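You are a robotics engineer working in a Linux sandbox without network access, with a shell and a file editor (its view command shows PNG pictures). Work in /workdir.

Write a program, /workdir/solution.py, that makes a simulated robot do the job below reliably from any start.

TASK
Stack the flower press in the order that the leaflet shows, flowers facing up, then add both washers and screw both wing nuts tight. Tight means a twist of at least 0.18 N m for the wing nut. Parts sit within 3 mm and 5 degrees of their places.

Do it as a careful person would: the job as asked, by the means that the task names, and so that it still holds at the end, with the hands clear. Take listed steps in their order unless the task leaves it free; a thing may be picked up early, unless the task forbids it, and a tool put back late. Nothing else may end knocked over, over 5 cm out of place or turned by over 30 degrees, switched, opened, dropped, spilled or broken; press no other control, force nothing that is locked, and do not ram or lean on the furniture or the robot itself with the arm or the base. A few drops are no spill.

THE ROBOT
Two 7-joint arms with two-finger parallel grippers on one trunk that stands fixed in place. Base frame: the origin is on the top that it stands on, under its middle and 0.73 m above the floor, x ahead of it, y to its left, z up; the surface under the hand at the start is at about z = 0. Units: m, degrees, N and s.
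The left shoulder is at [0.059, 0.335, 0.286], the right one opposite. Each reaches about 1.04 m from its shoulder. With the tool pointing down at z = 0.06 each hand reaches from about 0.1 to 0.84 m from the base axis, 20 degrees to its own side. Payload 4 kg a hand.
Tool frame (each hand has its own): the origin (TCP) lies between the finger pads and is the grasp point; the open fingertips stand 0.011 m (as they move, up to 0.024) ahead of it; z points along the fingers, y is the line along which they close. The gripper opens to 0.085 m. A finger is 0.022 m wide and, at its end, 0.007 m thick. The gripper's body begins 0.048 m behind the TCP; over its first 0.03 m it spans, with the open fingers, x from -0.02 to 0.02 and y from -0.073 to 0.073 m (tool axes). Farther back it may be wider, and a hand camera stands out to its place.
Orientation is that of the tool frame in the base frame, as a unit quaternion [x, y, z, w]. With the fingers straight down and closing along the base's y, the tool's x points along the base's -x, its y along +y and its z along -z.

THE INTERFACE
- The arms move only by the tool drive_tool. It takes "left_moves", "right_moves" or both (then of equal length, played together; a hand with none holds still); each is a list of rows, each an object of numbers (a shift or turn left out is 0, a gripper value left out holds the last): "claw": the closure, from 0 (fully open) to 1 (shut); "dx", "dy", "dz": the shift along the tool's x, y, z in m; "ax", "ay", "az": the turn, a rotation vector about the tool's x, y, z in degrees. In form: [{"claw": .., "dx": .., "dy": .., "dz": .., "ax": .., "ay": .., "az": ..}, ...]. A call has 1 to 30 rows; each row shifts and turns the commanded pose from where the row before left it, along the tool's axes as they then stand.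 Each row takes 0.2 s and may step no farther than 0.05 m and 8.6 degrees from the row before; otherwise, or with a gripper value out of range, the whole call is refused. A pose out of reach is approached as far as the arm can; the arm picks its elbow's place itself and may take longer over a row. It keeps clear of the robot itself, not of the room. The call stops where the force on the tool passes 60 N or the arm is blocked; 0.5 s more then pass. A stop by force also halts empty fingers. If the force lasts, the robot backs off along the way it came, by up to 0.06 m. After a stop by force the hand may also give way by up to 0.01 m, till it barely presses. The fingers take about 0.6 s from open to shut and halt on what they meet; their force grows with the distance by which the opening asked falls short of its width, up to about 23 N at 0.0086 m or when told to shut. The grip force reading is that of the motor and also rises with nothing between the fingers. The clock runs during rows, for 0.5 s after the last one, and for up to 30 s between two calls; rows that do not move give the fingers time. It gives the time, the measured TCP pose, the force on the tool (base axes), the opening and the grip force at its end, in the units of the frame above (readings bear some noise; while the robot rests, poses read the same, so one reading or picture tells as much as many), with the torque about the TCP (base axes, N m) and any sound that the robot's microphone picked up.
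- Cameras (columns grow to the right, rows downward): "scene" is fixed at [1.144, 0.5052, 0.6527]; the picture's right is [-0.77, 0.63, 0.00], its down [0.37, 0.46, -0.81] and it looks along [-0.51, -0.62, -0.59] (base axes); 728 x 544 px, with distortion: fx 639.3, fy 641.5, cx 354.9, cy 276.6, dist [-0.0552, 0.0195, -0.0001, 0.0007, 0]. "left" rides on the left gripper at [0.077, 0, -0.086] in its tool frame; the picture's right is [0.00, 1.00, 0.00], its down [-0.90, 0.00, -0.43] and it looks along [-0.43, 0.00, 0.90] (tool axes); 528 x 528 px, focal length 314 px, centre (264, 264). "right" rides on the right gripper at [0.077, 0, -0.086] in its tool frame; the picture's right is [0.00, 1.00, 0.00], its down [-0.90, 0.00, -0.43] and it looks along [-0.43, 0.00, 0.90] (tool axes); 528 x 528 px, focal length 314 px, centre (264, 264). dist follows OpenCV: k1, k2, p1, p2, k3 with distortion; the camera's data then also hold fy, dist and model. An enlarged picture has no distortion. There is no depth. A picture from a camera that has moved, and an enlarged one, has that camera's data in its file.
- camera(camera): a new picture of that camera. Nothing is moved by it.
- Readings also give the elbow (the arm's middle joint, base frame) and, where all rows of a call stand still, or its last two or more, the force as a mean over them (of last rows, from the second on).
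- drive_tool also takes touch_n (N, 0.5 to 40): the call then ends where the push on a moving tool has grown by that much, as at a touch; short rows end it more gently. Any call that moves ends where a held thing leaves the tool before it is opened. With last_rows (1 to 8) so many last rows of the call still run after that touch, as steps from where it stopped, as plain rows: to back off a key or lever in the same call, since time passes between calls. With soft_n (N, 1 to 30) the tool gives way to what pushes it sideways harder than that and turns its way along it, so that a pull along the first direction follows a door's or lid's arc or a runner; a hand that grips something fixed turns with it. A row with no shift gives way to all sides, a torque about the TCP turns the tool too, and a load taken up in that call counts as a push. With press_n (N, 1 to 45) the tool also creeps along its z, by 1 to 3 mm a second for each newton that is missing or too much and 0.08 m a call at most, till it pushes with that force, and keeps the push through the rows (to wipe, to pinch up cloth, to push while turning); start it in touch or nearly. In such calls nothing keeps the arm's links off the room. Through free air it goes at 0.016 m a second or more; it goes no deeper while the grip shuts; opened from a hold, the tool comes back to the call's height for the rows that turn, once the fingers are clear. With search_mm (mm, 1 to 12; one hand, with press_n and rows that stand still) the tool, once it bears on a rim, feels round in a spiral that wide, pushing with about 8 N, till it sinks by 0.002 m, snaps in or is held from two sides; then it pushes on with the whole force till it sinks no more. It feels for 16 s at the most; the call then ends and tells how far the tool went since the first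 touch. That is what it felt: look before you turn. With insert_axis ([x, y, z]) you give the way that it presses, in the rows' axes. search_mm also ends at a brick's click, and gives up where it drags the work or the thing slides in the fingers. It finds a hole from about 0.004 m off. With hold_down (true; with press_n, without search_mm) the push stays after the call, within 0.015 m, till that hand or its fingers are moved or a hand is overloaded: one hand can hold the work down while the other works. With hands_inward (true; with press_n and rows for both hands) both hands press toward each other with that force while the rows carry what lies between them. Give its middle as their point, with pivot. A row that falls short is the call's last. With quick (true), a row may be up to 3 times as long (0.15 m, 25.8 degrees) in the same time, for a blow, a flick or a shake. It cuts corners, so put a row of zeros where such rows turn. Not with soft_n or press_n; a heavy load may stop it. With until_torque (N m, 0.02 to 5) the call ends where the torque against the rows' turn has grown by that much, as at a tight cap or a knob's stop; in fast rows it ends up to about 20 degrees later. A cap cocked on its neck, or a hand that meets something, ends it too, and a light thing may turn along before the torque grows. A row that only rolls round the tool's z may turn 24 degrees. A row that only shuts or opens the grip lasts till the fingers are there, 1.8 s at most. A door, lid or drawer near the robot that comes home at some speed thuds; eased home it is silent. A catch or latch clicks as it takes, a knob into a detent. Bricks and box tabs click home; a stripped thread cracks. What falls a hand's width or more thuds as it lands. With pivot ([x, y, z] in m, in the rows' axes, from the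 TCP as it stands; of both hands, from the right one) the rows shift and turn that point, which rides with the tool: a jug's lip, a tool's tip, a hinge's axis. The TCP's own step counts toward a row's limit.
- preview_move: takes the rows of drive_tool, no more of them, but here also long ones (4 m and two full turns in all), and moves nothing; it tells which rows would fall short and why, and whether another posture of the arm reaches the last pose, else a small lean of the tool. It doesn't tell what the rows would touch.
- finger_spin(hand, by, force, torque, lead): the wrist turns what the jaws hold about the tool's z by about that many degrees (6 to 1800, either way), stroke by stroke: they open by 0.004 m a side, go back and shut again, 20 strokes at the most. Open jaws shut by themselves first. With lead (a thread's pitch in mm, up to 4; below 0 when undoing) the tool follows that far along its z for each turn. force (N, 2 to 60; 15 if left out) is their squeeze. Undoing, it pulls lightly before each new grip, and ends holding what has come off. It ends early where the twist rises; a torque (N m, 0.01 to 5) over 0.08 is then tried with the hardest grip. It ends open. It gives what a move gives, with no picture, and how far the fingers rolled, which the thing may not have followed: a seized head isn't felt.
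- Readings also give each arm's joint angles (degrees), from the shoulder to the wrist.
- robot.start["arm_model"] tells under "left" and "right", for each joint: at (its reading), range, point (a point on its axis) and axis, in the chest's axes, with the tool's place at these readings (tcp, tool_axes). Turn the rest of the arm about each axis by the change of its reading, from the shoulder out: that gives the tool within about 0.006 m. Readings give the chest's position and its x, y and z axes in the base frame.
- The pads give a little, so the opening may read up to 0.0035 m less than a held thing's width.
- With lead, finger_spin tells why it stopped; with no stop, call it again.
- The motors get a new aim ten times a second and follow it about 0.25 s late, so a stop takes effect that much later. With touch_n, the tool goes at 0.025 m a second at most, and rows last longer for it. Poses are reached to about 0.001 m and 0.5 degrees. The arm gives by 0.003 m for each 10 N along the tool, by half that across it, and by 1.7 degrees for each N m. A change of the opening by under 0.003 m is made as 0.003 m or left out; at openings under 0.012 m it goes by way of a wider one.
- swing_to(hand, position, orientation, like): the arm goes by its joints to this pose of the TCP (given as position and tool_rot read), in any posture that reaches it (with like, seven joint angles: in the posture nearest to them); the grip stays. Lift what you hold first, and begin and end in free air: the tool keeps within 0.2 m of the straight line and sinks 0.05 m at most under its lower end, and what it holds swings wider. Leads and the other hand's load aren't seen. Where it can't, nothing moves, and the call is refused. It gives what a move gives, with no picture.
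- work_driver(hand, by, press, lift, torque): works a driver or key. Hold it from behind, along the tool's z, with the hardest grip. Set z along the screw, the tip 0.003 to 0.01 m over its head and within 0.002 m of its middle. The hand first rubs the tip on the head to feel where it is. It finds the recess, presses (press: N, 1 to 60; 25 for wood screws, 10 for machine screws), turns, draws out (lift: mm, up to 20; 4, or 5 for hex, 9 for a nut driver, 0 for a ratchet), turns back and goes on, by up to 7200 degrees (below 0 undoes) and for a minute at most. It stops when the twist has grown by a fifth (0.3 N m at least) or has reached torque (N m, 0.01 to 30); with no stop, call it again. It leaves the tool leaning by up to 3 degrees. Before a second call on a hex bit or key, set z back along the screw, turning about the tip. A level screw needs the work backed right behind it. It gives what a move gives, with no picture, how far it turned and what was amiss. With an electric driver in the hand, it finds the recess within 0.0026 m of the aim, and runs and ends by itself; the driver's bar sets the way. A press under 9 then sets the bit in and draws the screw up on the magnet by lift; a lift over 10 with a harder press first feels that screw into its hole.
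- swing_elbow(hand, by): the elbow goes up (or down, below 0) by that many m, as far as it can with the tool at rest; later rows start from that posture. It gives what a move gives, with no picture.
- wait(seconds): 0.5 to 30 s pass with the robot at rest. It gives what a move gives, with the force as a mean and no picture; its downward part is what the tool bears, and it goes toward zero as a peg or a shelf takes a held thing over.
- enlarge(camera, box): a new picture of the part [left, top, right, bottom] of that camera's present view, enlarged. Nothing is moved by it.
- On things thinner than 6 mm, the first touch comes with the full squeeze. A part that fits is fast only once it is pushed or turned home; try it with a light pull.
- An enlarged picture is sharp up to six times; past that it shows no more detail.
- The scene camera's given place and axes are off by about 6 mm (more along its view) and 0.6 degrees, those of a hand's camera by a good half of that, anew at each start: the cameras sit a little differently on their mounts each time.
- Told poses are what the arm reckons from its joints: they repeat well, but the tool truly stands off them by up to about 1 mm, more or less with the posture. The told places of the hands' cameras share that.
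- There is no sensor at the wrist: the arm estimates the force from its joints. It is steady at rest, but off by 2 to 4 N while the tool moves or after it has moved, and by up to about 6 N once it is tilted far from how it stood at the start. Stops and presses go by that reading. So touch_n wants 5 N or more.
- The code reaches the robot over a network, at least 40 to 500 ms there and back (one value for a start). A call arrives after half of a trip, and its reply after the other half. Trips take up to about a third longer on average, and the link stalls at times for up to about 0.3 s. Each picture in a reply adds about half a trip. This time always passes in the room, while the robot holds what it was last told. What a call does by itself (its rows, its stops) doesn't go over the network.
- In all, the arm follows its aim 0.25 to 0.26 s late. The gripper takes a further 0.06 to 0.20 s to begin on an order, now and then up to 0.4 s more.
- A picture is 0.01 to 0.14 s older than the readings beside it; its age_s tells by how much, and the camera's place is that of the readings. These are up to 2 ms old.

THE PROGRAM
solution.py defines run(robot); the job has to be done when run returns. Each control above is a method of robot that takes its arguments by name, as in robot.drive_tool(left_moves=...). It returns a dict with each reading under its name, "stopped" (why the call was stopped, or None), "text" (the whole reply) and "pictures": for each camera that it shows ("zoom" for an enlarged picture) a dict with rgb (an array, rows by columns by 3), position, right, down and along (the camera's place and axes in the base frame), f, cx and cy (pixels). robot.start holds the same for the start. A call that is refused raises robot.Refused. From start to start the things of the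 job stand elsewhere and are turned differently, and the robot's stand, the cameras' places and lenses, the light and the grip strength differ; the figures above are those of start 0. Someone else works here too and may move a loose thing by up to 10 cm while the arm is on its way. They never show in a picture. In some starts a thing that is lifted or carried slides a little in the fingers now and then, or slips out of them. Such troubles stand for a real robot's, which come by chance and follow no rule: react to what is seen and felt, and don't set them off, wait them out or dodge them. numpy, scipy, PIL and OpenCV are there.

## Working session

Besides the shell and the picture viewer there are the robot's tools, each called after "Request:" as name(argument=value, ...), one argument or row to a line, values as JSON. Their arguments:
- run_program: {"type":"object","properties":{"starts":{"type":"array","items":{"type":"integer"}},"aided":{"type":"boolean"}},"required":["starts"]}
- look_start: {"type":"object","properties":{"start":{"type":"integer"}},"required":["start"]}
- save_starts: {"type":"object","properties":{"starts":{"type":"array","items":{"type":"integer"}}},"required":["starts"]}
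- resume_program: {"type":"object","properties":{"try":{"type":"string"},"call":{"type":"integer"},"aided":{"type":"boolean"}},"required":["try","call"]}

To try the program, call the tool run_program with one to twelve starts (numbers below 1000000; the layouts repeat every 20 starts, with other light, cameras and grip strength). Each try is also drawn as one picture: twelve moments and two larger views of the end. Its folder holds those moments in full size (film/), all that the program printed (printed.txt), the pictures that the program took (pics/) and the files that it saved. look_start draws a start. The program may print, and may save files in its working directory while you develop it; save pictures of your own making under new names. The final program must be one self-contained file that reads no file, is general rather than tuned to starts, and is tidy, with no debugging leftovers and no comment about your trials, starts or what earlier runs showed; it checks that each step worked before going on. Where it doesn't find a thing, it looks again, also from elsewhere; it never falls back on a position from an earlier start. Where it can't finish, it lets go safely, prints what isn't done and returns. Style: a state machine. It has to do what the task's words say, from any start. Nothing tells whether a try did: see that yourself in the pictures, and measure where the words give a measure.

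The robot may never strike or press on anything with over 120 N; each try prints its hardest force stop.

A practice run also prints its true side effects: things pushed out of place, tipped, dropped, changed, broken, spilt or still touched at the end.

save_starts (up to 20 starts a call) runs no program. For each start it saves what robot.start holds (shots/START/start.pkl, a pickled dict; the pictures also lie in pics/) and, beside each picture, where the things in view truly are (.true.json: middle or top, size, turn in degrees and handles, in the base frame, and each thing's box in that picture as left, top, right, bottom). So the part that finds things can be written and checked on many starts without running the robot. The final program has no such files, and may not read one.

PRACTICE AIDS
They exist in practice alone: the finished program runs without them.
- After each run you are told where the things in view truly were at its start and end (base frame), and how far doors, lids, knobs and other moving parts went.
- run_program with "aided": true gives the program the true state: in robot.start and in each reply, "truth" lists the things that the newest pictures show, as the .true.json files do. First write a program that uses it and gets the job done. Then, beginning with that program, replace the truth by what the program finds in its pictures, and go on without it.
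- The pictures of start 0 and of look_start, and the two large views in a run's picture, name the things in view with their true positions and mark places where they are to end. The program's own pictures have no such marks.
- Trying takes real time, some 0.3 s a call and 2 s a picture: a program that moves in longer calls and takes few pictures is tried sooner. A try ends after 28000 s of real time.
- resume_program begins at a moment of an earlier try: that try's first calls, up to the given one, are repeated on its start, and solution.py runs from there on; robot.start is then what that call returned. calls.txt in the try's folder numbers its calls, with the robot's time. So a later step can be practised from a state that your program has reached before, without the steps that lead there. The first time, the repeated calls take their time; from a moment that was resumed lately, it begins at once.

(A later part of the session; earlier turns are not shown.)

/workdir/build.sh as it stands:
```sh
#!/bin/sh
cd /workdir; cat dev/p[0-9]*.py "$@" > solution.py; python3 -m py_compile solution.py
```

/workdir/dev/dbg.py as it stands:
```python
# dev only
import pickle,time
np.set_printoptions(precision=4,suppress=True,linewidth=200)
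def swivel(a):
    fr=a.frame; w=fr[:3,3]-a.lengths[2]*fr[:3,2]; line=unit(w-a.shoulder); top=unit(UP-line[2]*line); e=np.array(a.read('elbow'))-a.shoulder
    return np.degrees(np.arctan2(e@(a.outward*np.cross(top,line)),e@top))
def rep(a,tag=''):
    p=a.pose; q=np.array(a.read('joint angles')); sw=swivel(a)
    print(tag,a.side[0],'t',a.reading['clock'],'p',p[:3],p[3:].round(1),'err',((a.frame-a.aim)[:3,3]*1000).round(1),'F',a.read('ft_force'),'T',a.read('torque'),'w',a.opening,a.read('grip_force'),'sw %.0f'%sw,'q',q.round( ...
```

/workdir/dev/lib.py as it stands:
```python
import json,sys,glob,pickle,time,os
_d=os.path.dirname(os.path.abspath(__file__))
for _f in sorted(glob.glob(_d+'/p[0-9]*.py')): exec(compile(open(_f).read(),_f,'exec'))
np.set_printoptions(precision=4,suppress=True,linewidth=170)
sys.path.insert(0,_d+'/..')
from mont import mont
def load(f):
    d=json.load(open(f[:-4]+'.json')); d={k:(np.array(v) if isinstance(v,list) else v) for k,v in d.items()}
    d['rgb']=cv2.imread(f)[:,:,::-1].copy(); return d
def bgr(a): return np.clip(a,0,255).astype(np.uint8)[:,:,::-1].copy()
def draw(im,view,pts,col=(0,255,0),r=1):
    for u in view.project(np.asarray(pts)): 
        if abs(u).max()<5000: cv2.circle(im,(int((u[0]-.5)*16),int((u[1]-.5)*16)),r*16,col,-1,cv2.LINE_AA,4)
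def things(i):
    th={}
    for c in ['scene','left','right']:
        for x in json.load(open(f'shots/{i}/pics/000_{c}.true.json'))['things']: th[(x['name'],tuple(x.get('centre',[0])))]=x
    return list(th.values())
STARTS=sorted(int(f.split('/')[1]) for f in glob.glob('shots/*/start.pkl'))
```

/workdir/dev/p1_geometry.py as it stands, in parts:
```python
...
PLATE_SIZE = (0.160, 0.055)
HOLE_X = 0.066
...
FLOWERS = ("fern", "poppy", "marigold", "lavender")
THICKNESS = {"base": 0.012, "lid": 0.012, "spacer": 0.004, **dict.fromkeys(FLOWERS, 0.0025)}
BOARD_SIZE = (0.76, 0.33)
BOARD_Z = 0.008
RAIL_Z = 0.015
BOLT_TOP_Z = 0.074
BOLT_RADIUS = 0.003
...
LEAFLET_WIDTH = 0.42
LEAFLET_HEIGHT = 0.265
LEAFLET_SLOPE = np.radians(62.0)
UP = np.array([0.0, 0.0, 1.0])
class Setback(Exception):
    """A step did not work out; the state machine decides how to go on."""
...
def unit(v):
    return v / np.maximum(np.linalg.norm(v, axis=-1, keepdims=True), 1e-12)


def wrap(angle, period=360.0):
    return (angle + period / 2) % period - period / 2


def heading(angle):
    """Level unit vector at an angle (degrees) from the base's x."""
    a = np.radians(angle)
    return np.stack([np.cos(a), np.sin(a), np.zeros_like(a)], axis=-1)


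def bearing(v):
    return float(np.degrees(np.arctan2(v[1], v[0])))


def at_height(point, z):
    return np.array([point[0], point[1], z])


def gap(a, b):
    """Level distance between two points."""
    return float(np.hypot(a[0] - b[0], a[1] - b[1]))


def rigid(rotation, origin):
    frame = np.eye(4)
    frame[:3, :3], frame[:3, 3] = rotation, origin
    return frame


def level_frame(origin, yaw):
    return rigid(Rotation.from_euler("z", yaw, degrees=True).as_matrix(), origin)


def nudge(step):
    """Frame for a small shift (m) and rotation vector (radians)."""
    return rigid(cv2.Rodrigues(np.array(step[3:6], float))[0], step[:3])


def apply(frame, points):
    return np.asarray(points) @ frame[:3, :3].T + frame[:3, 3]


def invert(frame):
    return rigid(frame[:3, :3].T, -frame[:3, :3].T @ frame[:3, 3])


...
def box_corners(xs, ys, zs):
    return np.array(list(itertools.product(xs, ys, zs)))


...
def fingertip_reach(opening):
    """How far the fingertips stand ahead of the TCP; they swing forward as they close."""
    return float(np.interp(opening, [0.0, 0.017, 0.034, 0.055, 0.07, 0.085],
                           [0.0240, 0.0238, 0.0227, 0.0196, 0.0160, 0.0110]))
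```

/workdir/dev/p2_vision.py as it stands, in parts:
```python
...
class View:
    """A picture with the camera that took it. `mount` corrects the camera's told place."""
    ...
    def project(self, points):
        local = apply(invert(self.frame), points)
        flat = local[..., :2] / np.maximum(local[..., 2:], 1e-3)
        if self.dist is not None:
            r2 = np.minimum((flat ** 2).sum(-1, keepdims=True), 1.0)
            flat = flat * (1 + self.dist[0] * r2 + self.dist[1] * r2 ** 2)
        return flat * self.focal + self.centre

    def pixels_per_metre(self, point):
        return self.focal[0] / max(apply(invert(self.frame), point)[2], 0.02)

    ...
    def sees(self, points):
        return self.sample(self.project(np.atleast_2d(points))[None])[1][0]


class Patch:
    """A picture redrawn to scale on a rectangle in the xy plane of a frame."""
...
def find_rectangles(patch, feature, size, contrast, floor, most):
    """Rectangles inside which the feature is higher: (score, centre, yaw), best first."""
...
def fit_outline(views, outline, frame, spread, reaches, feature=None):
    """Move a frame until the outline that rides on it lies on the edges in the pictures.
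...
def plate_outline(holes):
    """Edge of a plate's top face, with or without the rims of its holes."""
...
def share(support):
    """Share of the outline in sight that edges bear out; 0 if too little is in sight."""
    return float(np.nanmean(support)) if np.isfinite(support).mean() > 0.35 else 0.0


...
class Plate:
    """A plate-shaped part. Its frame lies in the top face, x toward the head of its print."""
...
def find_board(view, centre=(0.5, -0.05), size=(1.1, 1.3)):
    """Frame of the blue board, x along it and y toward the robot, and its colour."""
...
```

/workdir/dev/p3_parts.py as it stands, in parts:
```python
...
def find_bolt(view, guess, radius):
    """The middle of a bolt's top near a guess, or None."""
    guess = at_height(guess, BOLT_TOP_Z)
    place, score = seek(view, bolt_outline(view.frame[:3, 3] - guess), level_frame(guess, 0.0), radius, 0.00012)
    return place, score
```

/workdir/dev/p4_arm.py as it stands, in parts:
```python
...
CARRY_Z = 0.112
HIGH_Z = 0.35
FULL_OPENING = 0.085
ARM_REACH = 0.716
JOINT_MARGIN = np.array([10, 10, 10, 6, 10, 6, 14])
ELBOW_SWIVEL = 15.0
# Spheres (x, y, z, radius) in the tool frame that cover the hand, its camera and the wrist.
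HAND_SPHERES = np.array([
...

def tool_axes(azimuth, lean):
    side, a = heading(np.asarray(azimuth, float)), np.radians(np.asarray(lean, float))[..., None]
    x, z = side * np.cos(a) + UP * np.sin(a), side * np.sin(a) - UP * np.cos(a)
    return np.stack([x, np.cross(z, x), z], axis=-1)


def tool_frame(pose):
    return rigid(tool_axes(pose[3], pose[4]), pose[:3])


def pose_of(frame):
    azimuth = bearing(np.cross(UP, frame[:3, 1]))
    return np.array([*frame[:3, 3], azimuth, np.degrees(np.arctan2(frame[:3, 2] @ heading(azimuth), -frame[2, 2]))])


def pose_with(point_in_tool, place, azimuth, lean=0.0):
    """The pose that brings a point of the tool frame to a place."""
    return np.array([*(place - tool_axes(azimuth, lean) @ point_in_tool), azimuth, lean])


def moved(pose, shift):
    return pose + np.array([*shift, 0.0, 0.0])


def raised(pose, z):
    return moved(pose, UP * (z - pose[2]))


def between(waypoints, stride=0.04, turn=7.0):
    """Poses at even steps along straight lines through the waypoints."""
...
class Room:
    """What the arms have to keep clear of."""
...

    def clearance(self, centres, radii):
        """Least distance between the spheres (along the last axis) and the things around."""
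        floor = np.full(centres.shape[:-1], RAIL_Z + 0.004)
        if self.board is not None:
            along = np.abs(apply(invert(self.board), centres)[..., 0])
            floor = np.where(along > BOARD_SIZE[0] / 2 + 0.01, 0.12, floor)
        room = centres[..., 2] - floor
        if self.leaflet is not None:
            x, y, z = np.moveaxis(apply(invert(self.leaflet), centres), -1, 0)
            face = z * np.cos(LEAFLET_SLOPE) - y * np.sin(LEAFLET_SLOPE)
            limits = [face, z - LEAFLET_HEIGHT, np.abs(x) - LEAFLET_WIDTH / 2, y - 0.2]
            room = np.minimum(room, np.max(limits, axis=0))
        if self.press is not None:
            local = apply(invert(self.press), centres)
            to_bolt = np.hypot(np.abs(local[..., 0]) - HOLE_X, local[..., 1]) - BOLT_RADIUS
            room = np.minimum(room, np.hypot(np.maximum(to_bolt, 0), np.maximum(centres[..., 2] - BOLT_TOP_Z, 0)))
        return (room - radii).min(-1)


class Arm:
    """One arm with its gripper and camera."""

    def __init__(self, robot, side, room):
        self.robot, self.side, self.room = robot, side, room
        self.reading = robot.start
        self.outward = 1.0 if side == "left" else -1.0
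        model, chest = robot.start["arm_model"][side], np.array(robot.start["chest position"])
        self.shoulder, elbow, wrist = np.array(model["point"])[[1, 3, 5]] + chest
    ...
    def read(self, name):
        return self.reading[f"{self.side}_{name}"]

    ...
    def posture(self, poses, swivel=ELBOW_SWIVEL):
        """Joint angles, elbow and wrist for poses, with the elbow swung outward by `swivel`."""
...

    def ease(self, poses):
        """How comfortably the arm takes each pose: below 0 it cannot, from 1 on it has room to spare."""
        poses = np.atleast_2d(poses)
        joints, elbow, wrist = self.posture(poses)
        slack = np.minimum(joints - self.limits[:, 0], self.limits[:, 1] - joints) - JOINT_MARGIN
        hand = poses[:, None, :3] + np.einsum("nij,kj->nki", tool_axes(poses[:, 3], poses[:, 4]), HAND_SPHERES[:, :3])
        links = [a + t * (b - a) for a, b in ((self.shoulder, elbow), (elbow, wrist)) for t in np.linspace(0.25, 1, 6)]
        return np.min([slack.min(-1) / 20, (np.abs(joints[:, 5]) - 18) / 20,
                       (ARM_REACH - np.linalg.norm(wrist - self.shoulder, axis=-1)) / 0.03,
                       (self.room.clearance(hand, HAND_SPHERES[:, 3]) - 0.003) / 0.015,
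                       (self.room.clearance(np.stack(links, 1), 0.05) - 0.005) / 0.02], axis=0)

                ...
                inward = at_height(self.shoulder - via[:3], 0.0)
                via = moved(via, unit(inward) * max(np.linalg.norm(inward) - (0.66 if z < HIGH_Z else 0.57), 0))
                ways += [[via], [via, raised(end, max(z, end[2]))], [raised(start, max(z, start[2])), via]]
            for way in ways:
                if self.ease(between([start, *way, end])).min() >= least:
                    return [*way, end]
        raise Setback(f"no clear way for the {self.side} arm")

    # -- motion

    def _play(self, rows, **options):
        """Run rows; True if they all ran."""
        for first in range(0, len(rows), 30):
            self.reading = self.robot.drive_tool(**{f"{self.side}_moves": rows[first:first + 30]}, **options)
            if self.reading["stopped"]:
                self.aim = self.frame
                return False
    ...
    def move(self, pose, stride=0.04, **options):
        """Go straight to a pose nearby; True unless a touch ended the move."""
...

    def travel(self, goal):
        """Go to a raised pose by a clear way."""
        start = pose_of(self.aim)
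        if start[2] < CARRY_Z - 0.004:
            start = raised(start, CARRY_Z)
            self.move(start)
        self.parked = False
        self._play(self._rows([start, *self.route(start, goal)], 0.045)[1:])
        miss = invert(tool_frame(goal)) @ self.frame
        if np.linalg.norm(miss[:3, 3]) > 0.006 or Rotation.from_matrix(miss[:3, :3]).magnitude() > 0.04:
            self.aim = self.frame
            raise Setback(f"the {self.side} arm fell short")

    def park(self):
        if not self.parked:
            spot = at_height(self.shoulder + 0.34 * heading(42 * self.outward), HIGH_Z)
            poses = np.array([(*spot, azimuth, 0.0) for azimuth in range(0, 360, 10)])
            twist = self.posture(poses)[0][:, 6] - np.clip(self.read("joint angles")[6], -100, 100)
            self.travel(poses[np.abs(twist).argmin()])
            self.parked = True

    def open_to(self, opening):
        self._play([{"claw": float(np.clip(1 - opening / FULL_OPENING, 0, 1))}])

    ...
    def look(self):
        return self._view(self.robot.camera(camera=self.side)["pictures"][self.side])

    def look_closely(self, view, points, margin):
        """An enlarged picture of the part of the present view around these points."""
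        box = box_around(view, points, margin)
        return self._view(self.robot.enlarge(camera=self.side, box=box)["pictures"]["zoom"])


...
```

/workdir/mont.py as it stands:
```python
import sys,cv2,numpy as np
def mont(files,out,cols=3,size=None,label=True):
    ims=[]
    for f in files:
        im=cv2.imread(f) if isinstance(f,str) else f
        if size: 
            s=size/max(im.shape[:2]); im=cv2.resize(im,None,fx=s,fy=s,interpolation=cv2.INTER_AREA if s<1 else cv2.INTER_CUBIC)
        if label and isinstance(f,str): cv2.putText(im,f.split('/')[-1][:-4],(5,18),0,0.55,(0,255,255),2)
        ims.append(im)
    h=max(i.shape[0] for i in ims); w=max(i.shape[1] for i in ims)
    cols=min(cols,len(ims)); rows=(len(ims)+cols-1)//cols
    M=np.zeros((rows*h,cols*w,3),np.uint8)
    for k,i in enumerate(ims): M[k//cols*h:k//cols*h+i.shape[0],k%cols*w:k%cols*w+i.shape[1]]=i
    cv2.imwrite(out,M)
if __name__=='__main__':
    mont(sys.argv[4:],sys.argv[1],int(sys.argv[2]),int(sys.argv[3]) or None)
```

View /workdir/v/a.png

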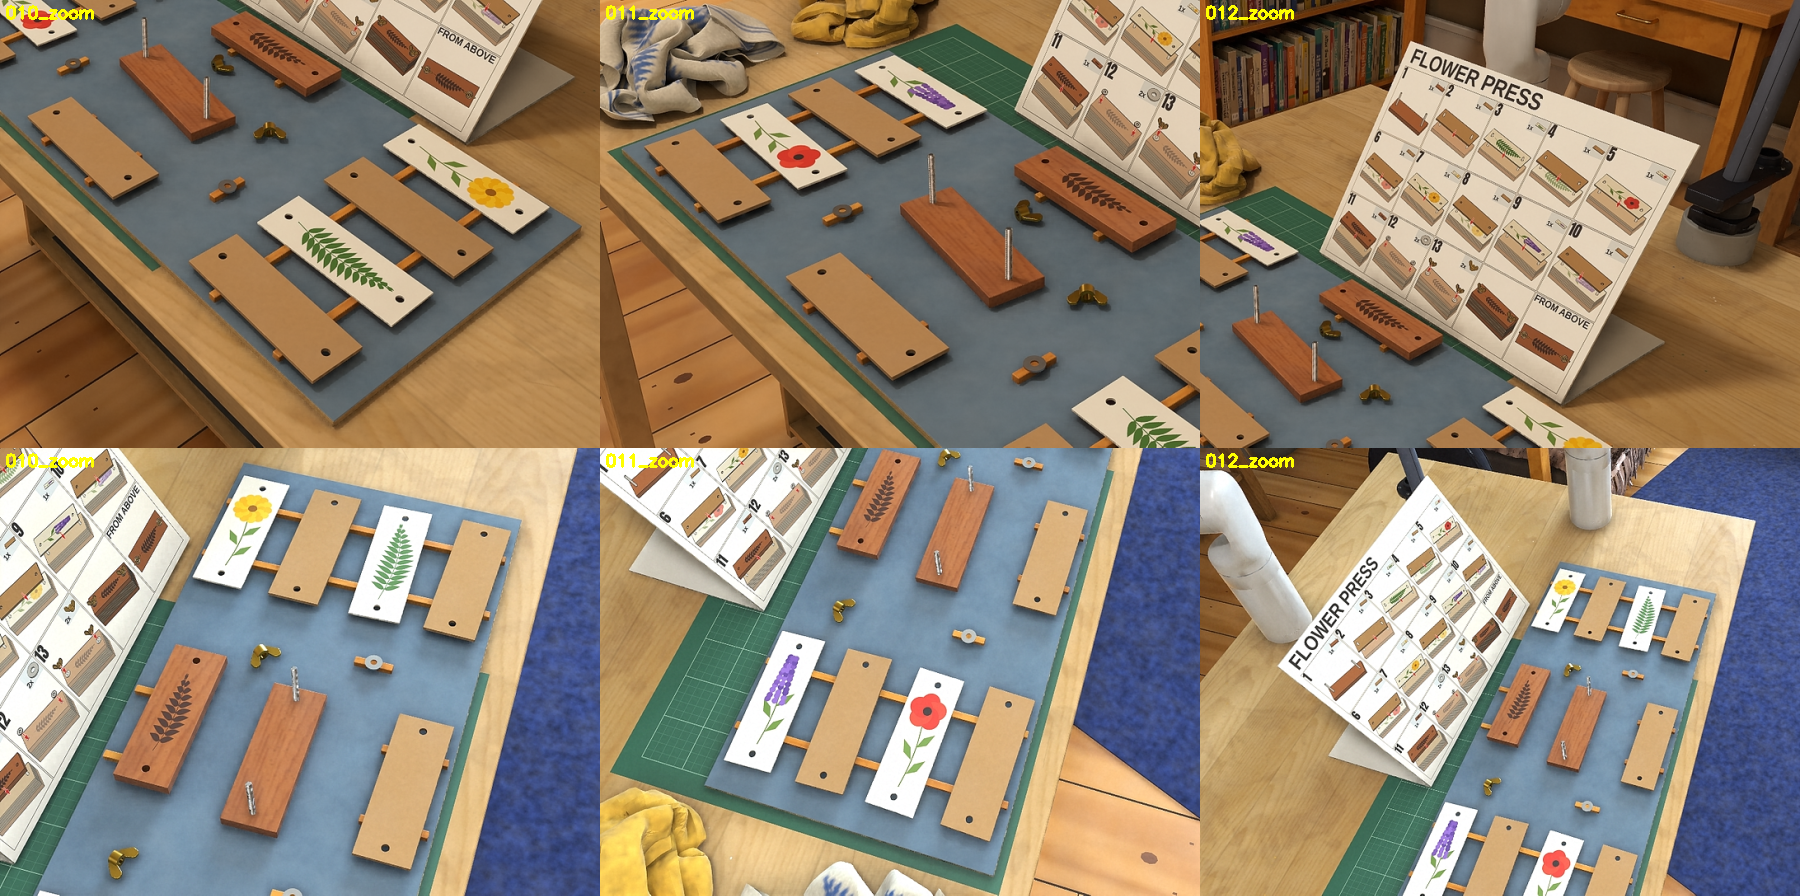

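```bash
cd /workdir; python3 - <<'E'
import re
s=open('dev/p4_arm.py').read()
a=s.index('# Spheres (x, y, z, radius)'); b=s.index('def tool_axes')
s=s[:a]+'''

def hand_spheres(opening):
    """Spheres (x, y, z, radius) in the tool frame: two for the fingertips, then hand, camera and wrist."""
    pairs = [(0, opening / 2 + 0.004, 0.008, 0.016), (0, 0.012 + 0.39 * opening, -0.035, 0.020),
             (0, 0.041 + 0.13 * opening, -0.065, 0.022), (0.06, 0.028, -0.14, 0.030)]
    single = [(0, 0, -0.105, 0.043), (0, 0, -0.15, 0.045), (0, 0, -0.2, 0.045), (0, 0, -0.25, 0.046),
              (0, 0, -0.31, 0.052), (-0.035, 0, -0.092, 0.024), (0.08, 0, -0.095, 0.024)]
    return np.array([(x, side * y, z, r) for x, y, z, r in pairs for side in (1, -1)] + single)


'''+s[b:]
a=s.index('    def clearance(self'); b=s.index('class Arm:')
s=s[:a]+'''    def to_leaflet(self, points):
        if self.leaflet is None:
            return np.ones(points.shape[:-1])
        x, y, z = np.moveaxis(apply(invert(self.leaflet), points), -1, 0)
        face = z * np.cos(LEAFLET_SLOPE) - y * np.sin(LEAFLET_SLOPE)
        return np.max([face, z - LEAFLET_HEIGHT, np.abs(x) - LEAFLET_WIDTH / 2, y - 0.2], axis=0)

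    def to_work(self, points):
        """Distance to the board with its parts, the bolts, and whatever lies beyond the board's ends."""
        floor = np.full(points.shape[:-1], RAIL_Z + 0.004)
        if self.board is not None:
            along = np.abs(apply(invert(self.board), points)[..., 0])
            floor += np.clip(2 * (along - BOARD_SIZE[0] / 2), 0.0, 0.1)
        room = points[..., 2] - floor
        if self.press is not None:
            local = apply(invert(self.press), points)
            to_bolt = np.hypot(np.abs(local[..., 0]) - HOLE_X, local[..., 1]) - BOLT_RADIUS
            room = np.minimum(room, np.hypot(np.maximum(to_bolt, 0), np.maximum(points[..., 2] - BOLT_TOP_Z, 0)))
        return room


'''+s[b:]
a=s.index('    def ease(self'); b=s.index('    # -- motion')
s=s[:a]+'''    def ease(self, poses, opening=FULL_OPENING):
        """How comfortably the arm takes each pose: below 0 it cannot, from 1 on it has room to spare."""
        poses = np.atleast_2d(poses)
        joints, elbow, wrist = self.posture(poses)
        slack = np.minimum(joints - self.limits[:, 0], self.limits[:, 1] - joints) - JOINT_MARGIN
        spheres = hand_spheres(opening)
        hand = poses[:, None, :3] + np.einsum("nij,kj->nki", tool_axes(poses[:, 3], poses[:, 4]), spheres[:, :3])
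        links = np.stack([a + t * (b - a) for a, b in ((self.shoulder, elbow), (elbow, wrist))
                          for t in np.linspace(0.25, 1, 6)], axis=1)
        return np.min([slack.min(-1) / 20, (np.abs(joints[:, 5]) - 18) / 20,
                       (ARM_REACH - np.linalg.norm(wrist - self.shoulder, axis=-1)) / 0.03,
                       ((self.room.to_work(hand) - spheres[:, 3])[:, 2:].min(-1) - 0.002) / 0.012,
                       ((self.room.to_leaflet(hand) - spheres[:, 3]).min(-1) - 0.008) / 0.025,
                       (np.minimum(self.room.to_work(links), self.room.to_leaflet(links)).min(-1) - 0.065) / 0.03], axis=0)

    def route(self, start, goal):
        """Waypoints from one raised pose to another that keep within the joints' ranges and well clear of things."""
        least = min(0.0, *self.ease([start, goal])) - 0.15
        turn = wrap(goal[3] - start[3])
        best, best_cost = None, np.inf
        for azimuth in start[3] + np.array([turn, turn - np.copysign(360, turn)]):
            end = np.array([*goal[:3], azimuth, goal[4]])
            ways = [[]]
            for z, share_of_way, share_of_turn in itertools.product((0.2, HIGH_Z), (0.5, 0.2, 0.8, 0, 1), (0.5, 0, 1)):
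                via = raised(start + share_of_way * (end - start), z)
                via[3:] = start[3] + share_of_turn * (azimuth - start[3]), 0.0
                inward = at_height(self.shoulder - via[:3], 0.0)
                via = moved(via, unit(inward) * max(np.linalg.norm(inward) - (0.66 if z < HIGH_Z else 0.57), 0))
                ways += [[via], [via, raised(end, max(z, end[2]))], [raised(start, max(z, start[2])), via]]
            for way in ways:
                poses = between([start, *way, end])
                if len(poses) >= best_cost:
                    continue
                ease = self.ease(poses)
                sweep = (self.room.to_leaflet(poses[:, :3]) - 0.075) / 0.04
                from_ends = np.minimum(np.arange(len(poses)), np.arange(len(poses))[::-1])
                comfort = np.minimum(ease + 0.15 * from_ends * (from_ends < 4), 1.0)
                cost = len(poses) + 10 * (1 - comfort.min()) + 40 * np.maximum(1 - sweep, 0).max()
                if ease.min() >= least and sweep.min() >= min(0.0, sweep[0], sweep[-1]) - 0.1 and cost < best_cost:
                    best, best_cost = [*way, end], cost
        if best is None:
            raise Setback(f"no clear way for the {self.side} arm")
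        return best

'''+s[b:]
s=s.replace("HIGH_Z = 0.35","HIGH_Z = 0.37")
s=s.replace('''    def travel(self, goal):''','''    def settle(self, pose):
        """Go to a pose nearby and take out what the joints' friction leaves over; gives the pose aimed at."""
        aim = pose.copy()
        for _ in range(4):
            self.move(aim)
            miss = pose[:4] - self.pose[:4]
            miss[3] = wrap(miss[3])
            if np.linalg.norm(miss[:2]) < 0.0003 and abs(miss[3]) < 0.2:
                break
            aim[:4] += 0.7 * miss
        return aim

    def travel(self, goal):''')
open('dev/p4_arm.py','w').write(s)

s=open('dev/p3_parts.py').read()
s=s.replace("    return place, score\n","    return place if score > 0.48 else None\n")
s+='''
def bolt_top(press, end):
    return at_height(apply(press, (end * HOLE_X, 0, 0)), BOLT_TOP_Z)


def press_between(tops):
    """Frame of the press, on the board, from its two bolt tops."""
    return level_frame(at_height((tops[0] + tops[1]) / 2, BOARD_Z), bearing(tops[0] - tops[1]))


def fit_mount(sightings, press):
    """Where a hand's camera really sits, from sightings (view, end, pixel) of the bolt tops.

    Gives the correction to its told place, the frame of the press and the worst miss left.
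    """
    spread = np.array(3 * [0.0035] + 3 * [np.radians(0.35)])

    def press_at(numbers):
        return press @ level_frame((numbers[6] / 1000, numbers[7] / 1000, 0.0), numbers[8])

    def misses(numbers):
        errors = []
        for view, end, pixel in sightings:
            view.mount, top = nudge(numbers[:6] * spread), bolt_top(press_at(numbers), end)
            errors += list((view.project(top) - pixel) / view.pixels_per_metre(top))
        return np.array(errors)

    numbers = least_squares(lambda n: np.concatenate([misses(n) / 0.0003, n[:6]]), np.zeros(9)).x
    return nudge(numbers[:6] * spread), press_at(numbers), np.abs(misses(numbers)).max()

'''
open('dev/p3_parts.py','w').write(s)
E
cat > dev/p5_job.py <<'E'

# ---------------------------------------------------------------- the job

LEANS = (0, 10, -10, 20, -18, 30)
PLATE_OPENING = 0.070


@dataclass
class Load:
    """A part in a hand: its frame in the tool frame, and where it was taken from."""
    kind: str
    arm: Arm
    frame: np.ndarray
    origin: np.ndarray


def pose_for(in_hand, goal):
    """The pose that brings a frame which rides with the tool as near as can be to a goal frame."""
    azimuth, lean = pose_of(goal @ invert(in_hand))[3:]
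    return pose_with(in_hand[:3, 3], goal[:3, 3], azimuth, lean)


def plate_grip(plate, azimuth, lean):
    """The pose in which the fingertips take a plate by the middle of its long edges."""
    thickness = THICKNESS[plate.kind]
    corner = 0.009 * abs(np.sin(np.radians(lean)))
    z = max(plate.centre[2] - min(thickness + 0.003, 0.009), BOARD_Z + 0.002 + corner)
    return pose_with((0, 0, fingertip_reach(PLATE_SIZE[1])), at_height(plate.centre, z), azimuth, lean)


class Job:
    """The state machine. Each state is a method that does one step and gives the next state."""

    def __init__(self, robot):
        self.robot = robot
        self.room = Room()
        self.arms = [Arm(robot, side, self.room) for side in ("left", "right")]
        self.order, self.stacked = None, []
        self.plates, self.washers, self.nuts = [], [], []
        self.load = None

    # -- helpers

    @property
    def stack_top(self):
        return BOARD_Z + sum(THICKNESS[kind] for kind in ["base", *self.stacked])

    def on_press(self, z, turn=0.0):
        """A level frame over the middle of the press."""
        return self.room.press @ level_frame(UP * (z - BOARD_Z), turn)

    def call_on(self, arm):
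        for other in self.arms:
            if other is not arm:
                other.park()

    def press_viewpoints(self, azimuth, lean, asides=(0.07, -0.07), depths=(0.10, 0.085)):
        """Poses from which the camera sees both bolts past the fingers and what they hold."""
        centre = self.on_press(BOLT_TOP_Z)[:3, 3]
        poses = np.array([pose_with((0.045 - 0.001 * min(lean, 0), aside, depth), centre, azimuth, lean)
                          for aside in asides for depth in depths])
        poses[:, 2] = np.maximum(poses[:, 2], CARRY_Z)
        return poses

    def sight_bolts(self, arm, view):
        """Sightings (view, end, place) of both bolt tops; looks around if the press is not where it was."""
        def guesses():
            yield self.room.press
            patch = Patch(view, self.on_press(self.stack_top), (0.4, 0.4), 0.0015)
            found = find_rectangles(patch, warmth, PLATE_SIZE, 0.3, 0.4, 5)
            for _, centre, yaw in sorted(found, key=lambda f: gap(f[1], self.room.press[:3, 3])):
                known = bearing(self.room.press[:3, 0])
                yield level_frame(centre, known + wrap(yaw - known, 180))

        for press in guesses():
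            sightings = []
            for end in (1, -1):
                guess = bolt_top(press, end)
                zoom = arm.look_closely(view, guess, 0.016) if view.sees(guess)[0] else None
                place = None if zoom is None else find_bolt(zoom, guess, 0.010)
                if place is None:
                    break
                sightings.append((zoom, end, place))
            if len(sightings) == 2 and abs(gap(sightings[0][2], sightings[1][2]) - 2 * HOLE_X) < 0.008:
                self.room.press = press_between([place for _, _, place in sightings])
                return sightings
        raise Setback("the bolts are not in sight")

    def calibrate(self, arm):
        """Find where the hand's camera sits by looking at the bolts from several sides."""
        self.call_on(arm)
        sightings, views = [], []
        first = arm.pose[3]
        for turn in (0, 90, 180, 270):
            depths = (0.11,) if turn % 180 == 0 else (0.065,)
            poses = np.vstack([self.press_viewpoints(first + turn + slack, lean, (0.0,), depths)
                               for slack in (0, 25, -25) for lean in LEANS])
            merit = np.minimum(arm.ease(poses), 0.6) - np.abs(poses[:, 4]) / 100
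            if arm.ease(poses[merit.argmax()])[0] > 0:
                views.append(poses[merit.argmax()])
        for pose in sorted(views, key=lambda p: abs(wrap(arm.posture(p)[0][6] - 170, 720))):
            arm.travel(pose)
            sightings += [(zoom, end, zoom.project(place)) for zoom, end, place in self.sight_bolts(arm, arm.look())]
        if len(sightings) < 4:
            raise Setback(f"the {arm.side} hand cannot see the press from enough sides")
        mount, press, miss = fit_mount(sightings, self.room.press)
        note('calibrated', arm.side, mount[:3, 3] * 1000, np.degrees(cv2.Rodrigues(mount[:3, :3])[0].ravel()), miss * 1000, len(sightings), press[:2, 3], bearing(press[:3, 0]))
        if miss > 0.001:
            raise Setback("the sightings of the bolts do not agree")
        arm.mount, self.room.press = mount, press

    def plan_plate(self, plate, goals):
        """The best (merit, arm, grip pose) for bringing a plate to one of the goals (frame, cost)."""
        best = (-np.inf, None, None)
        for arm, side, lean in itertools.product(self.arms, (0, 180), LEANS):
            grip = plate_grip(plate, plate.yaw + side, lean)
            taking = arm.ease([grip, raised(grip, CARRY_Z)], PLATE_OPENING).min()
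            for goal, cost in goals if taking > 0 else ():
                laid = pose_for(invert(tool_frame(grip)) @ plate.frame, goal)
                ease = min(taking, arm.ease([moved(laid, 0.004 * UP), raised(laid, CARRY_Z)], PLATE_OPENING).min(),
                           arm.ease(self.press_viewpoints(*laid[3:])).max() + 0.1)
                merit = min(ease, 0.7) - abs(lean) / 60 - 0.1 * (lean < 0) - cost - 0.05 * arm.parked
                if ease > 0 and merit > best[0]:
                    best = (merit, arm, grip)
        return best

    def stack_goals(self, kind):
        top = self.stack_top + THICKNESS[kind]
        same_way = kind == "spacer" or not any(k in FLOWERS for k in self.stacked)
        return [(self.on_press(top), 0.0), (self.on_press(top, 180.0), 0.0 if same_way else 2.0)]

    def fit_plate(self, arm, view, frame, spread, close):
        frame, support = fit_outline([view], plate_outline(False), frame, spread, (0.007, 0.004, 0.002))
        holes = [hole for hole in apply(frame, [(HOLE_X, 0, 0), (-HOLE_X, 0, 0)]) if close and view.sees(hole)[0]]
        views = [view] + [arm.look_closely(view, hole, 0.012) for hole in holes]
        frame, support = fit_outline(views, plate_outline(True), frame, spread, (0.002, 0.001))
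        show(views, plate_outline(True)[0], frame, support)
        return frame, share(support)

    # -- states

    def take_plate(self):
        kind = self.order[len(self.stacked)]
        plans = [(*self.plan_plate(p, self.stack_goals(kind)), p) for p in self.plates if p.kind == kind]
        _, arm, grip, plate = max(plans, key=lambda plan: plan[0])
        if arm is None:
            raise Setback(f"the {kind} is out of reach")
        if arm.mount is None:
            self.calibrate(arm)
        self.call_on(arm)
        note('take', kind, arm.side, grip)
        arm.open_to(PLATE_OPENING)
        arm.travel(raised(grip, CARRY_Z))
        view = arm.look()
        frame, support = self.fit_plate(arm, view, plate.frame, (0.005, 0.005, 0.0005, 0.005, 0.005, 0.05), False)
        note('plate', (frame[:3, 3] - plate.centre) * 1000, bearing(frame[:3, 0]) - plate.yaw, support)
        plate.frame = frame
        grip = plate_grip(plate, grip[3] + wrap(plate.yaw - grip[3], 180), grip[4])
        arm.move(moved(grip, 0.02 * UP))
        if not arm.move(grip, touch_n=6):
            raise Setback("the fingers met something")
        arm.open_to(0.0)
        rep(arm, 'gripped')
        if abs(arm.opening - PLATE_SIZE[1] + 0.0015) > 0.003:
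            raise Setback("missed")
        self.plates.remove(plate) if False else None
        self.plates = [p for p in self.plates if p is not plate]
        self.load = Load(kind, arm, invert(arm.frame) @ plate.frame, plate.frame)
        arm.move(moved(grip, 0.01 * UP), stride=0.005)
        return self.thread_plate

    def thread_plate(self):
        load, arm = self.load, self.load.arm
        thickness = THICKNESS[load.kind]
        options = []
        for goal, cost in self.stack_goals(load.kind):
            laid = pose_for(load.frame, goal)
            poses = self.press_viewpoints(*laid[3:])
            ease = arm.ease(poses)
            least = min(ease.max() + 0.1, arm.ease([moved(laid, 0.004 * UP), raised(laid, CARRY_Z)], PLATE_OPENING).min())
            options.append((min(least, 0.7) - cost - 10 * (least < -0.1), poses[ease.argmax()], goal))
        _, viewpoint, goal = max(options, key=lambda o: o[0])
        turn = 0.0 if goal[:3, 0] @ self.room.press[:3, 0] > 0 else 180.0
        arm.travel(viewpoint)
        view = arm.look()
        before = self.room.press
        self.sight_bolts(arm, view)
        note('press', (self.room.press - before)[:2, 3] * 1000, bearing(self.room.press[:3, 0]) - bearing(before[:3, 0]))
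        frame, support = self.fit_plate(arm, view, view.tool @ load.frame, (0.005, 0.002, 0.003, 0.02, 0.1, 0.03), True)
        slid = invert(load.frame) @ invert(view.tool) @ frame
        note('in hand', slid[:3, 3] * 1000, np.degrees(cv2.Rodrigues(slid[:3, :3])[0].ravel()), support)
        load.frame = invert(view.tool) @ frame
        above = pose_for(load.frame, self.on_press(BOLT_TOP_Z + thickness + 0.003, turn))
        arm.move(moved(above, 0.012 * UP))
        aim = arm.settle(above)
        rep(arm, 'above')
        v = arm.look()
        arm.look_closely(v, apply(v.tool @ load.frame, [((1 if load.frame[0, 0] > 0 else -1) * HOLE_X, 0, 0)]), 0.012)
        arm.move(moved(aim, -0.008 * UP), stride=0.003)
        rep(arm, 'entered')
        view = arm.look()
        frame, support = self.fit_plate(arm, view, view.tool @ load.frame, (0.005, 0.002, 0.003, 0.02, 0.1, 0.03), False)
        slid = invert(load.frame) @ invert(view.tool) @ frame
        note('entered', slid[:3, 3] * 1000, np.degrees(cv2.Rodrigues(slid[:3, :3])[0].ravel()), support)
        tips = apply(tool_frame(above), box_corners((-0.009, 0.009), [0], [fingertip_reach(PLATE_SIZE[1])]))[:, 2].min()
        depth = min(tips, BOLT_TOP_Z + 0.003) - self.stack_top - 0.001
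        arm.move(moved(above, -depth * UP), touch_n=6)
        rep(arm, 'down')
        self.load = None
        arm.open_to(PLATE_OPENING)
        arm.move(raised(above, CARRY_Z + 0.015))
        view = arm.look()
        self.stacked.append(load.kind)
        goal = self.on_press(self.stack_top, turn)
        frame, support = self.fit_plate(arm, view, goal, (0.003, 0.003, 0.005, 0.03, 0.05, 0.03), False)
        slid = invert(goal) @ frame
        note('laid', slid[:3, 3] * 1000, np.degrees(cv2.Rodrigues(slid[:3, :3])[0].ravel()), support)
        if load.kind != "spacer" and sum(k in FLOWERS for k in self.stacked) == 1:
            self.room.press = self.on_press(BOARD_Z, turn)
        return self.take_plate if len(self.stacked) < len(self.order) else None
E
cat >> dev/dbg.py <<'E'
def note(*a): print('  ',*[np.round(x,3) if isinstance(x,(float,np.ndarray)) else x for x in a],flush=True)
_n=[0]
def show(views,pts,frame,support=None):
    _n[0]+=1; ims=[]
    for v in views:
        im=np.clip(v.rgb*(0.6+0.4*v.clear[...,None]),0,255).astype(np.uint8)[:,:,::-1].copy()
        for i,u in enumerate(v.project(apply(frame,pts))):
            s=1 if support is None else support[i]
            if abs(u).max()<5000: cv2.circle(im,(int((u[0]-.5)*16),int((u[1]-.5)*16)),16,(0,255,0) if s==1 else (0,0,255) if s==0 else (255,0,0),-1,cv2.LINE_AA,4)
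        ims.append(im)
    cv2.imwrite('fit%03d.jpg'%_n[0],np.hstack(ims))
def truth_survey(job,truth):
    job.plates=[]
    for t in truth:
        n=t['name']; c=np.array(t['centre'])
        if 'leaflet' in n: job.room.leaflet=level_frame(at_height(c,0)+0.0965*heading(t['yaw']-90),t['yaw'])
        elif n=='press base': job.room.press=level_frame(at_height(c,BOARD_Z),t['yaw'])
        elif n=='washer': job.washers.append(c)
        elif n=='wing nut': job.nuts.append((c,t['yaw']))
        else:
            k='spacer' if 'spacer' in n else 'lid' if 'lid' in n else n.split()[0]
            job.plates.append(Plate(k,level_frame(at_height(c,t['foot_top_z'][0]+THICKNESS[k]),t['yaw'])))
    job.order=['spacer','fern','spacer','poppy','spacer','marigold','spacer','lavender','spacer','lid']
def dump(job,name):
    r=job.robot; job.robot=None
    for a in job.arms: a.robot=None
    st={k:v for k,v in job.__dict__.items() if k not in('arms','room','load')}
    arms=[{k:v for k,v in a.__dict__.items() if k!='room'} for a in job.arms]
    for a in arms: a['reading']={k:v for k,v in a['reading'].items() if k!='pictures'}
    st['plates']=[p.__dict__ for p in job.plates]
    pickle.dump((st,arms,job.room.__dict__),open(name,'wb'))
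    job.robot=r
    for a in job.arms: a.robot=r
def restore(robot,name):
    st,arms,room=pickle.load(open(name,'rb'))
    job=Job.__new__(Job); job.__dict__.update(st); job.robot=robot; job.room=Room(); job.room.__dict__.update(room); job.load=None
    job.plates=[Plate(**p) for p in st['plates']]; job.arms=[]
    for d in arms:
        a=Arm.__new__(Arm); a.__dict__.update(d); a.robot=robot; a.room=job.room; job.arms.append(a)
    return job
E
cat > dev/e4.py <<'E'
def run(robot):
    job=Job(robot)
    for a in job.arms: a.move(raised(a.pose,HIGH_Z))
    for a in job.arms: a.park()
    r=robot.camera(camera='scene'); sv=View(r['pictures']['scene']); job.room.board=find_board(sv)
    truth_survey(job,r['truth'])
    state=job.take_plate
    while state:
        state=state()
    dump(job,'job.pkl')
E
./build.sh dev/dbg.py dev/e4.py
```

```text
(no output)
```

Request:
run_program(
  starts=[1],
  aided=true,
)

```text
start 1: the program crashed; ended at 14 s after 6 calls; force stops 1, the hardest at 92 N; side effects: press leaflet is still touched; picture: runs/007_start1/film.png
truly, at the start (base frame, m): press base middle [0.548, 0.053, 0.041], turned 135.0 degrees; cardboard spacer middle [0.829, -0.048, 0.017], turned 133.0 degrees; fern blotter middle [0.387, 0.274, 0.016], turned 136.0 degrees; cardboard spacer middle [0.327, 0.214, 0.017], turned 134.0 degrees; poppy blotter middle [0.769, -0.108, 0.016], turned 133.0 degrees; cardboard spacer middle [0.709, -0.168, 0.017], turned 136.0 degrees; marigold blotter middle [0.267, 0.154, 0.016], turned 134.0 degrees; cardboard spacer middle [0.447, 0.334, 0.017], turned 133.0 degrees; lavender blotter middle [0.649, -0.228, 0.016], turned 136.0 degrees; cardboard spacer middle [0.638, 0.143,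 0.017], turned 134.0 degrees; press lid middle [0.46, -0.015, 0.021], turned 134.0 degrees; washer middle [0.686, 0.0, 0.016], turned 135.0 degrees; washer middle [0.495, 0.191, 0.016], turned 135.0 degrees; wing nut middle [0.579, -0.119, 0.015], turned 120.0 degrees; wing nut middle [0.432, 0.098, 0.015], turned 96.0 degrees; flower press leaflet middle [0.314, -0.117, 0.133], turned 133.0 degrees
truly, at the end (base frame, m): press base middle [0.549, 0.054, 0.041], turned 135.0 degrees; cardboard spacer middle [0.83, -0.047, 0.017], turned 133.0 degrees; fern blotter middle [0.387, 0.275, 0.016], turned 137.0 degrees; cardboard spacer middle [0.327, 0.214, 0.017], turned 134.0 degrees; poppy blotter middle [0.77, -0.107, 0.016], turned 133.0 degrees; cardboard spacer middle [0.71, -0.167, 0.017], turned 137.0 degrees; marigold blotter middle [0.267, 0.154, 0.016], turned 134.0 degrees; cardboard spacer middle [0.447, 0.335, 0.017], turned 133.0 degrees; lavender blotter middle [0.65, -0.227, 0.016], turned 137.0 degrees; cardboard spacer middle [0.639, 0.144, 0.017], turned 134.0 degrees; press lid middle [0.461, -0.014, 0.021], turned 135.0 degrees; washer middle [0.687, 0.001, 0.016], turned 135.0 degrees; washer middle [0.495, 0.192, 0.016], turned 135.0 degrees; wing nut middle [0.581, -0.12, 0.015], turned 120.0 degrees; wing nut middle [0.433, 0.096, 0.015], turned 96.0 degrees; flower press leaflet middle [0.351, -0.076, 0.15], turned 135.0 degrees
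Traceback (most recent call last):
  File "solution.py", line 1063, in run
    state=state()
  File "solution.py", line 934, in take_plate
    self.calibrate(arm)
    ~~~~~~~~~~~~~~^^^^^
  File "solution.py", line 887, in calibrate
    arm.travel(pose)
    ~~~~~~~~~~^^^^^^
  File "solution.py", line 739, in travel
    raise Setback(f"the {self.side} arm fell short")
<run_path>.Setback: the right arm fell short
```

View /workdir/v/a.png

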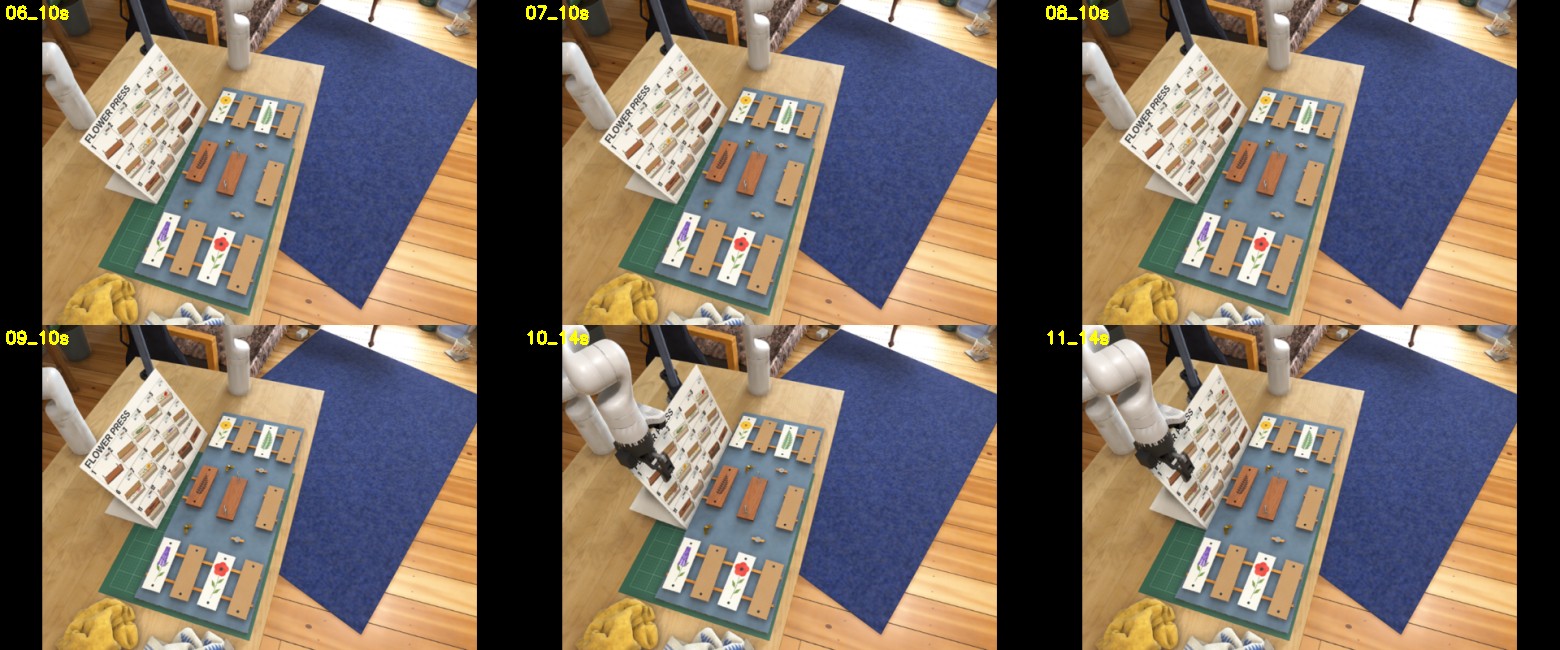

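```bash
cd /workdir; grep -c leaflet shots/1/pics/*.true.json shots/0/pics/*.true.json; python3 - <<'E'
import pickle
for s in (0,):
    k=pickle.load(open(f'runs/006_start{s}/keep.pkl','rb')); print([t['name'] for t in k['truth2']])
E
cat > t.py <<'E'
exec(open('dev/lib.py').read().replace('__file__',"'dev/lib.py'"))
ims=[]
for f,c,yaw in (('runs/006_start0/pics/012_zoom.png',(0.342,-0.125),89),('runs/006_start1/pics/012_zoom.png',(0.314,-0.117),133)):
    v=View(load(f)); L=level_frame(np.array([*c,0])+0.0965*heading(yaw-90),yaw)
    face=L@rigid(Rotation.from_euler('x',LEAFLET_SLOPE).as_matrix(),(0,0,0))@level_frame((0,0.15,0),0)
    p=Patch(v,face,(0.5,0.38),0.0006); ims.append(bgr(p.rgb[::-1]))
cv2.imwrite('v/a.png',np.hstack(ims))
E
python3 t.py
```

```text
shots/1/pics/000_left.true.json:1
shots/1/pics/000_right.true.json:1
shots/1/pics/000_scene.true.json:1
shots/0/pics/000_left.true.json:1
shots/0/pics/000_right.true.json:1
shots/0/pics/000_scene.true.json:1
['press base', 'cardboard spacer', 'fern blotter', 'cardboard spacer', 'poppy blotter', 'cardboard spacer', 'marigold blotter', 'cardboard spacer', 'lavender blotter', 'cardboard spacer', 'press lid', 'washer', 'washer', 'wing nut', 'wing nut', 'yellow t-shirt']
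```

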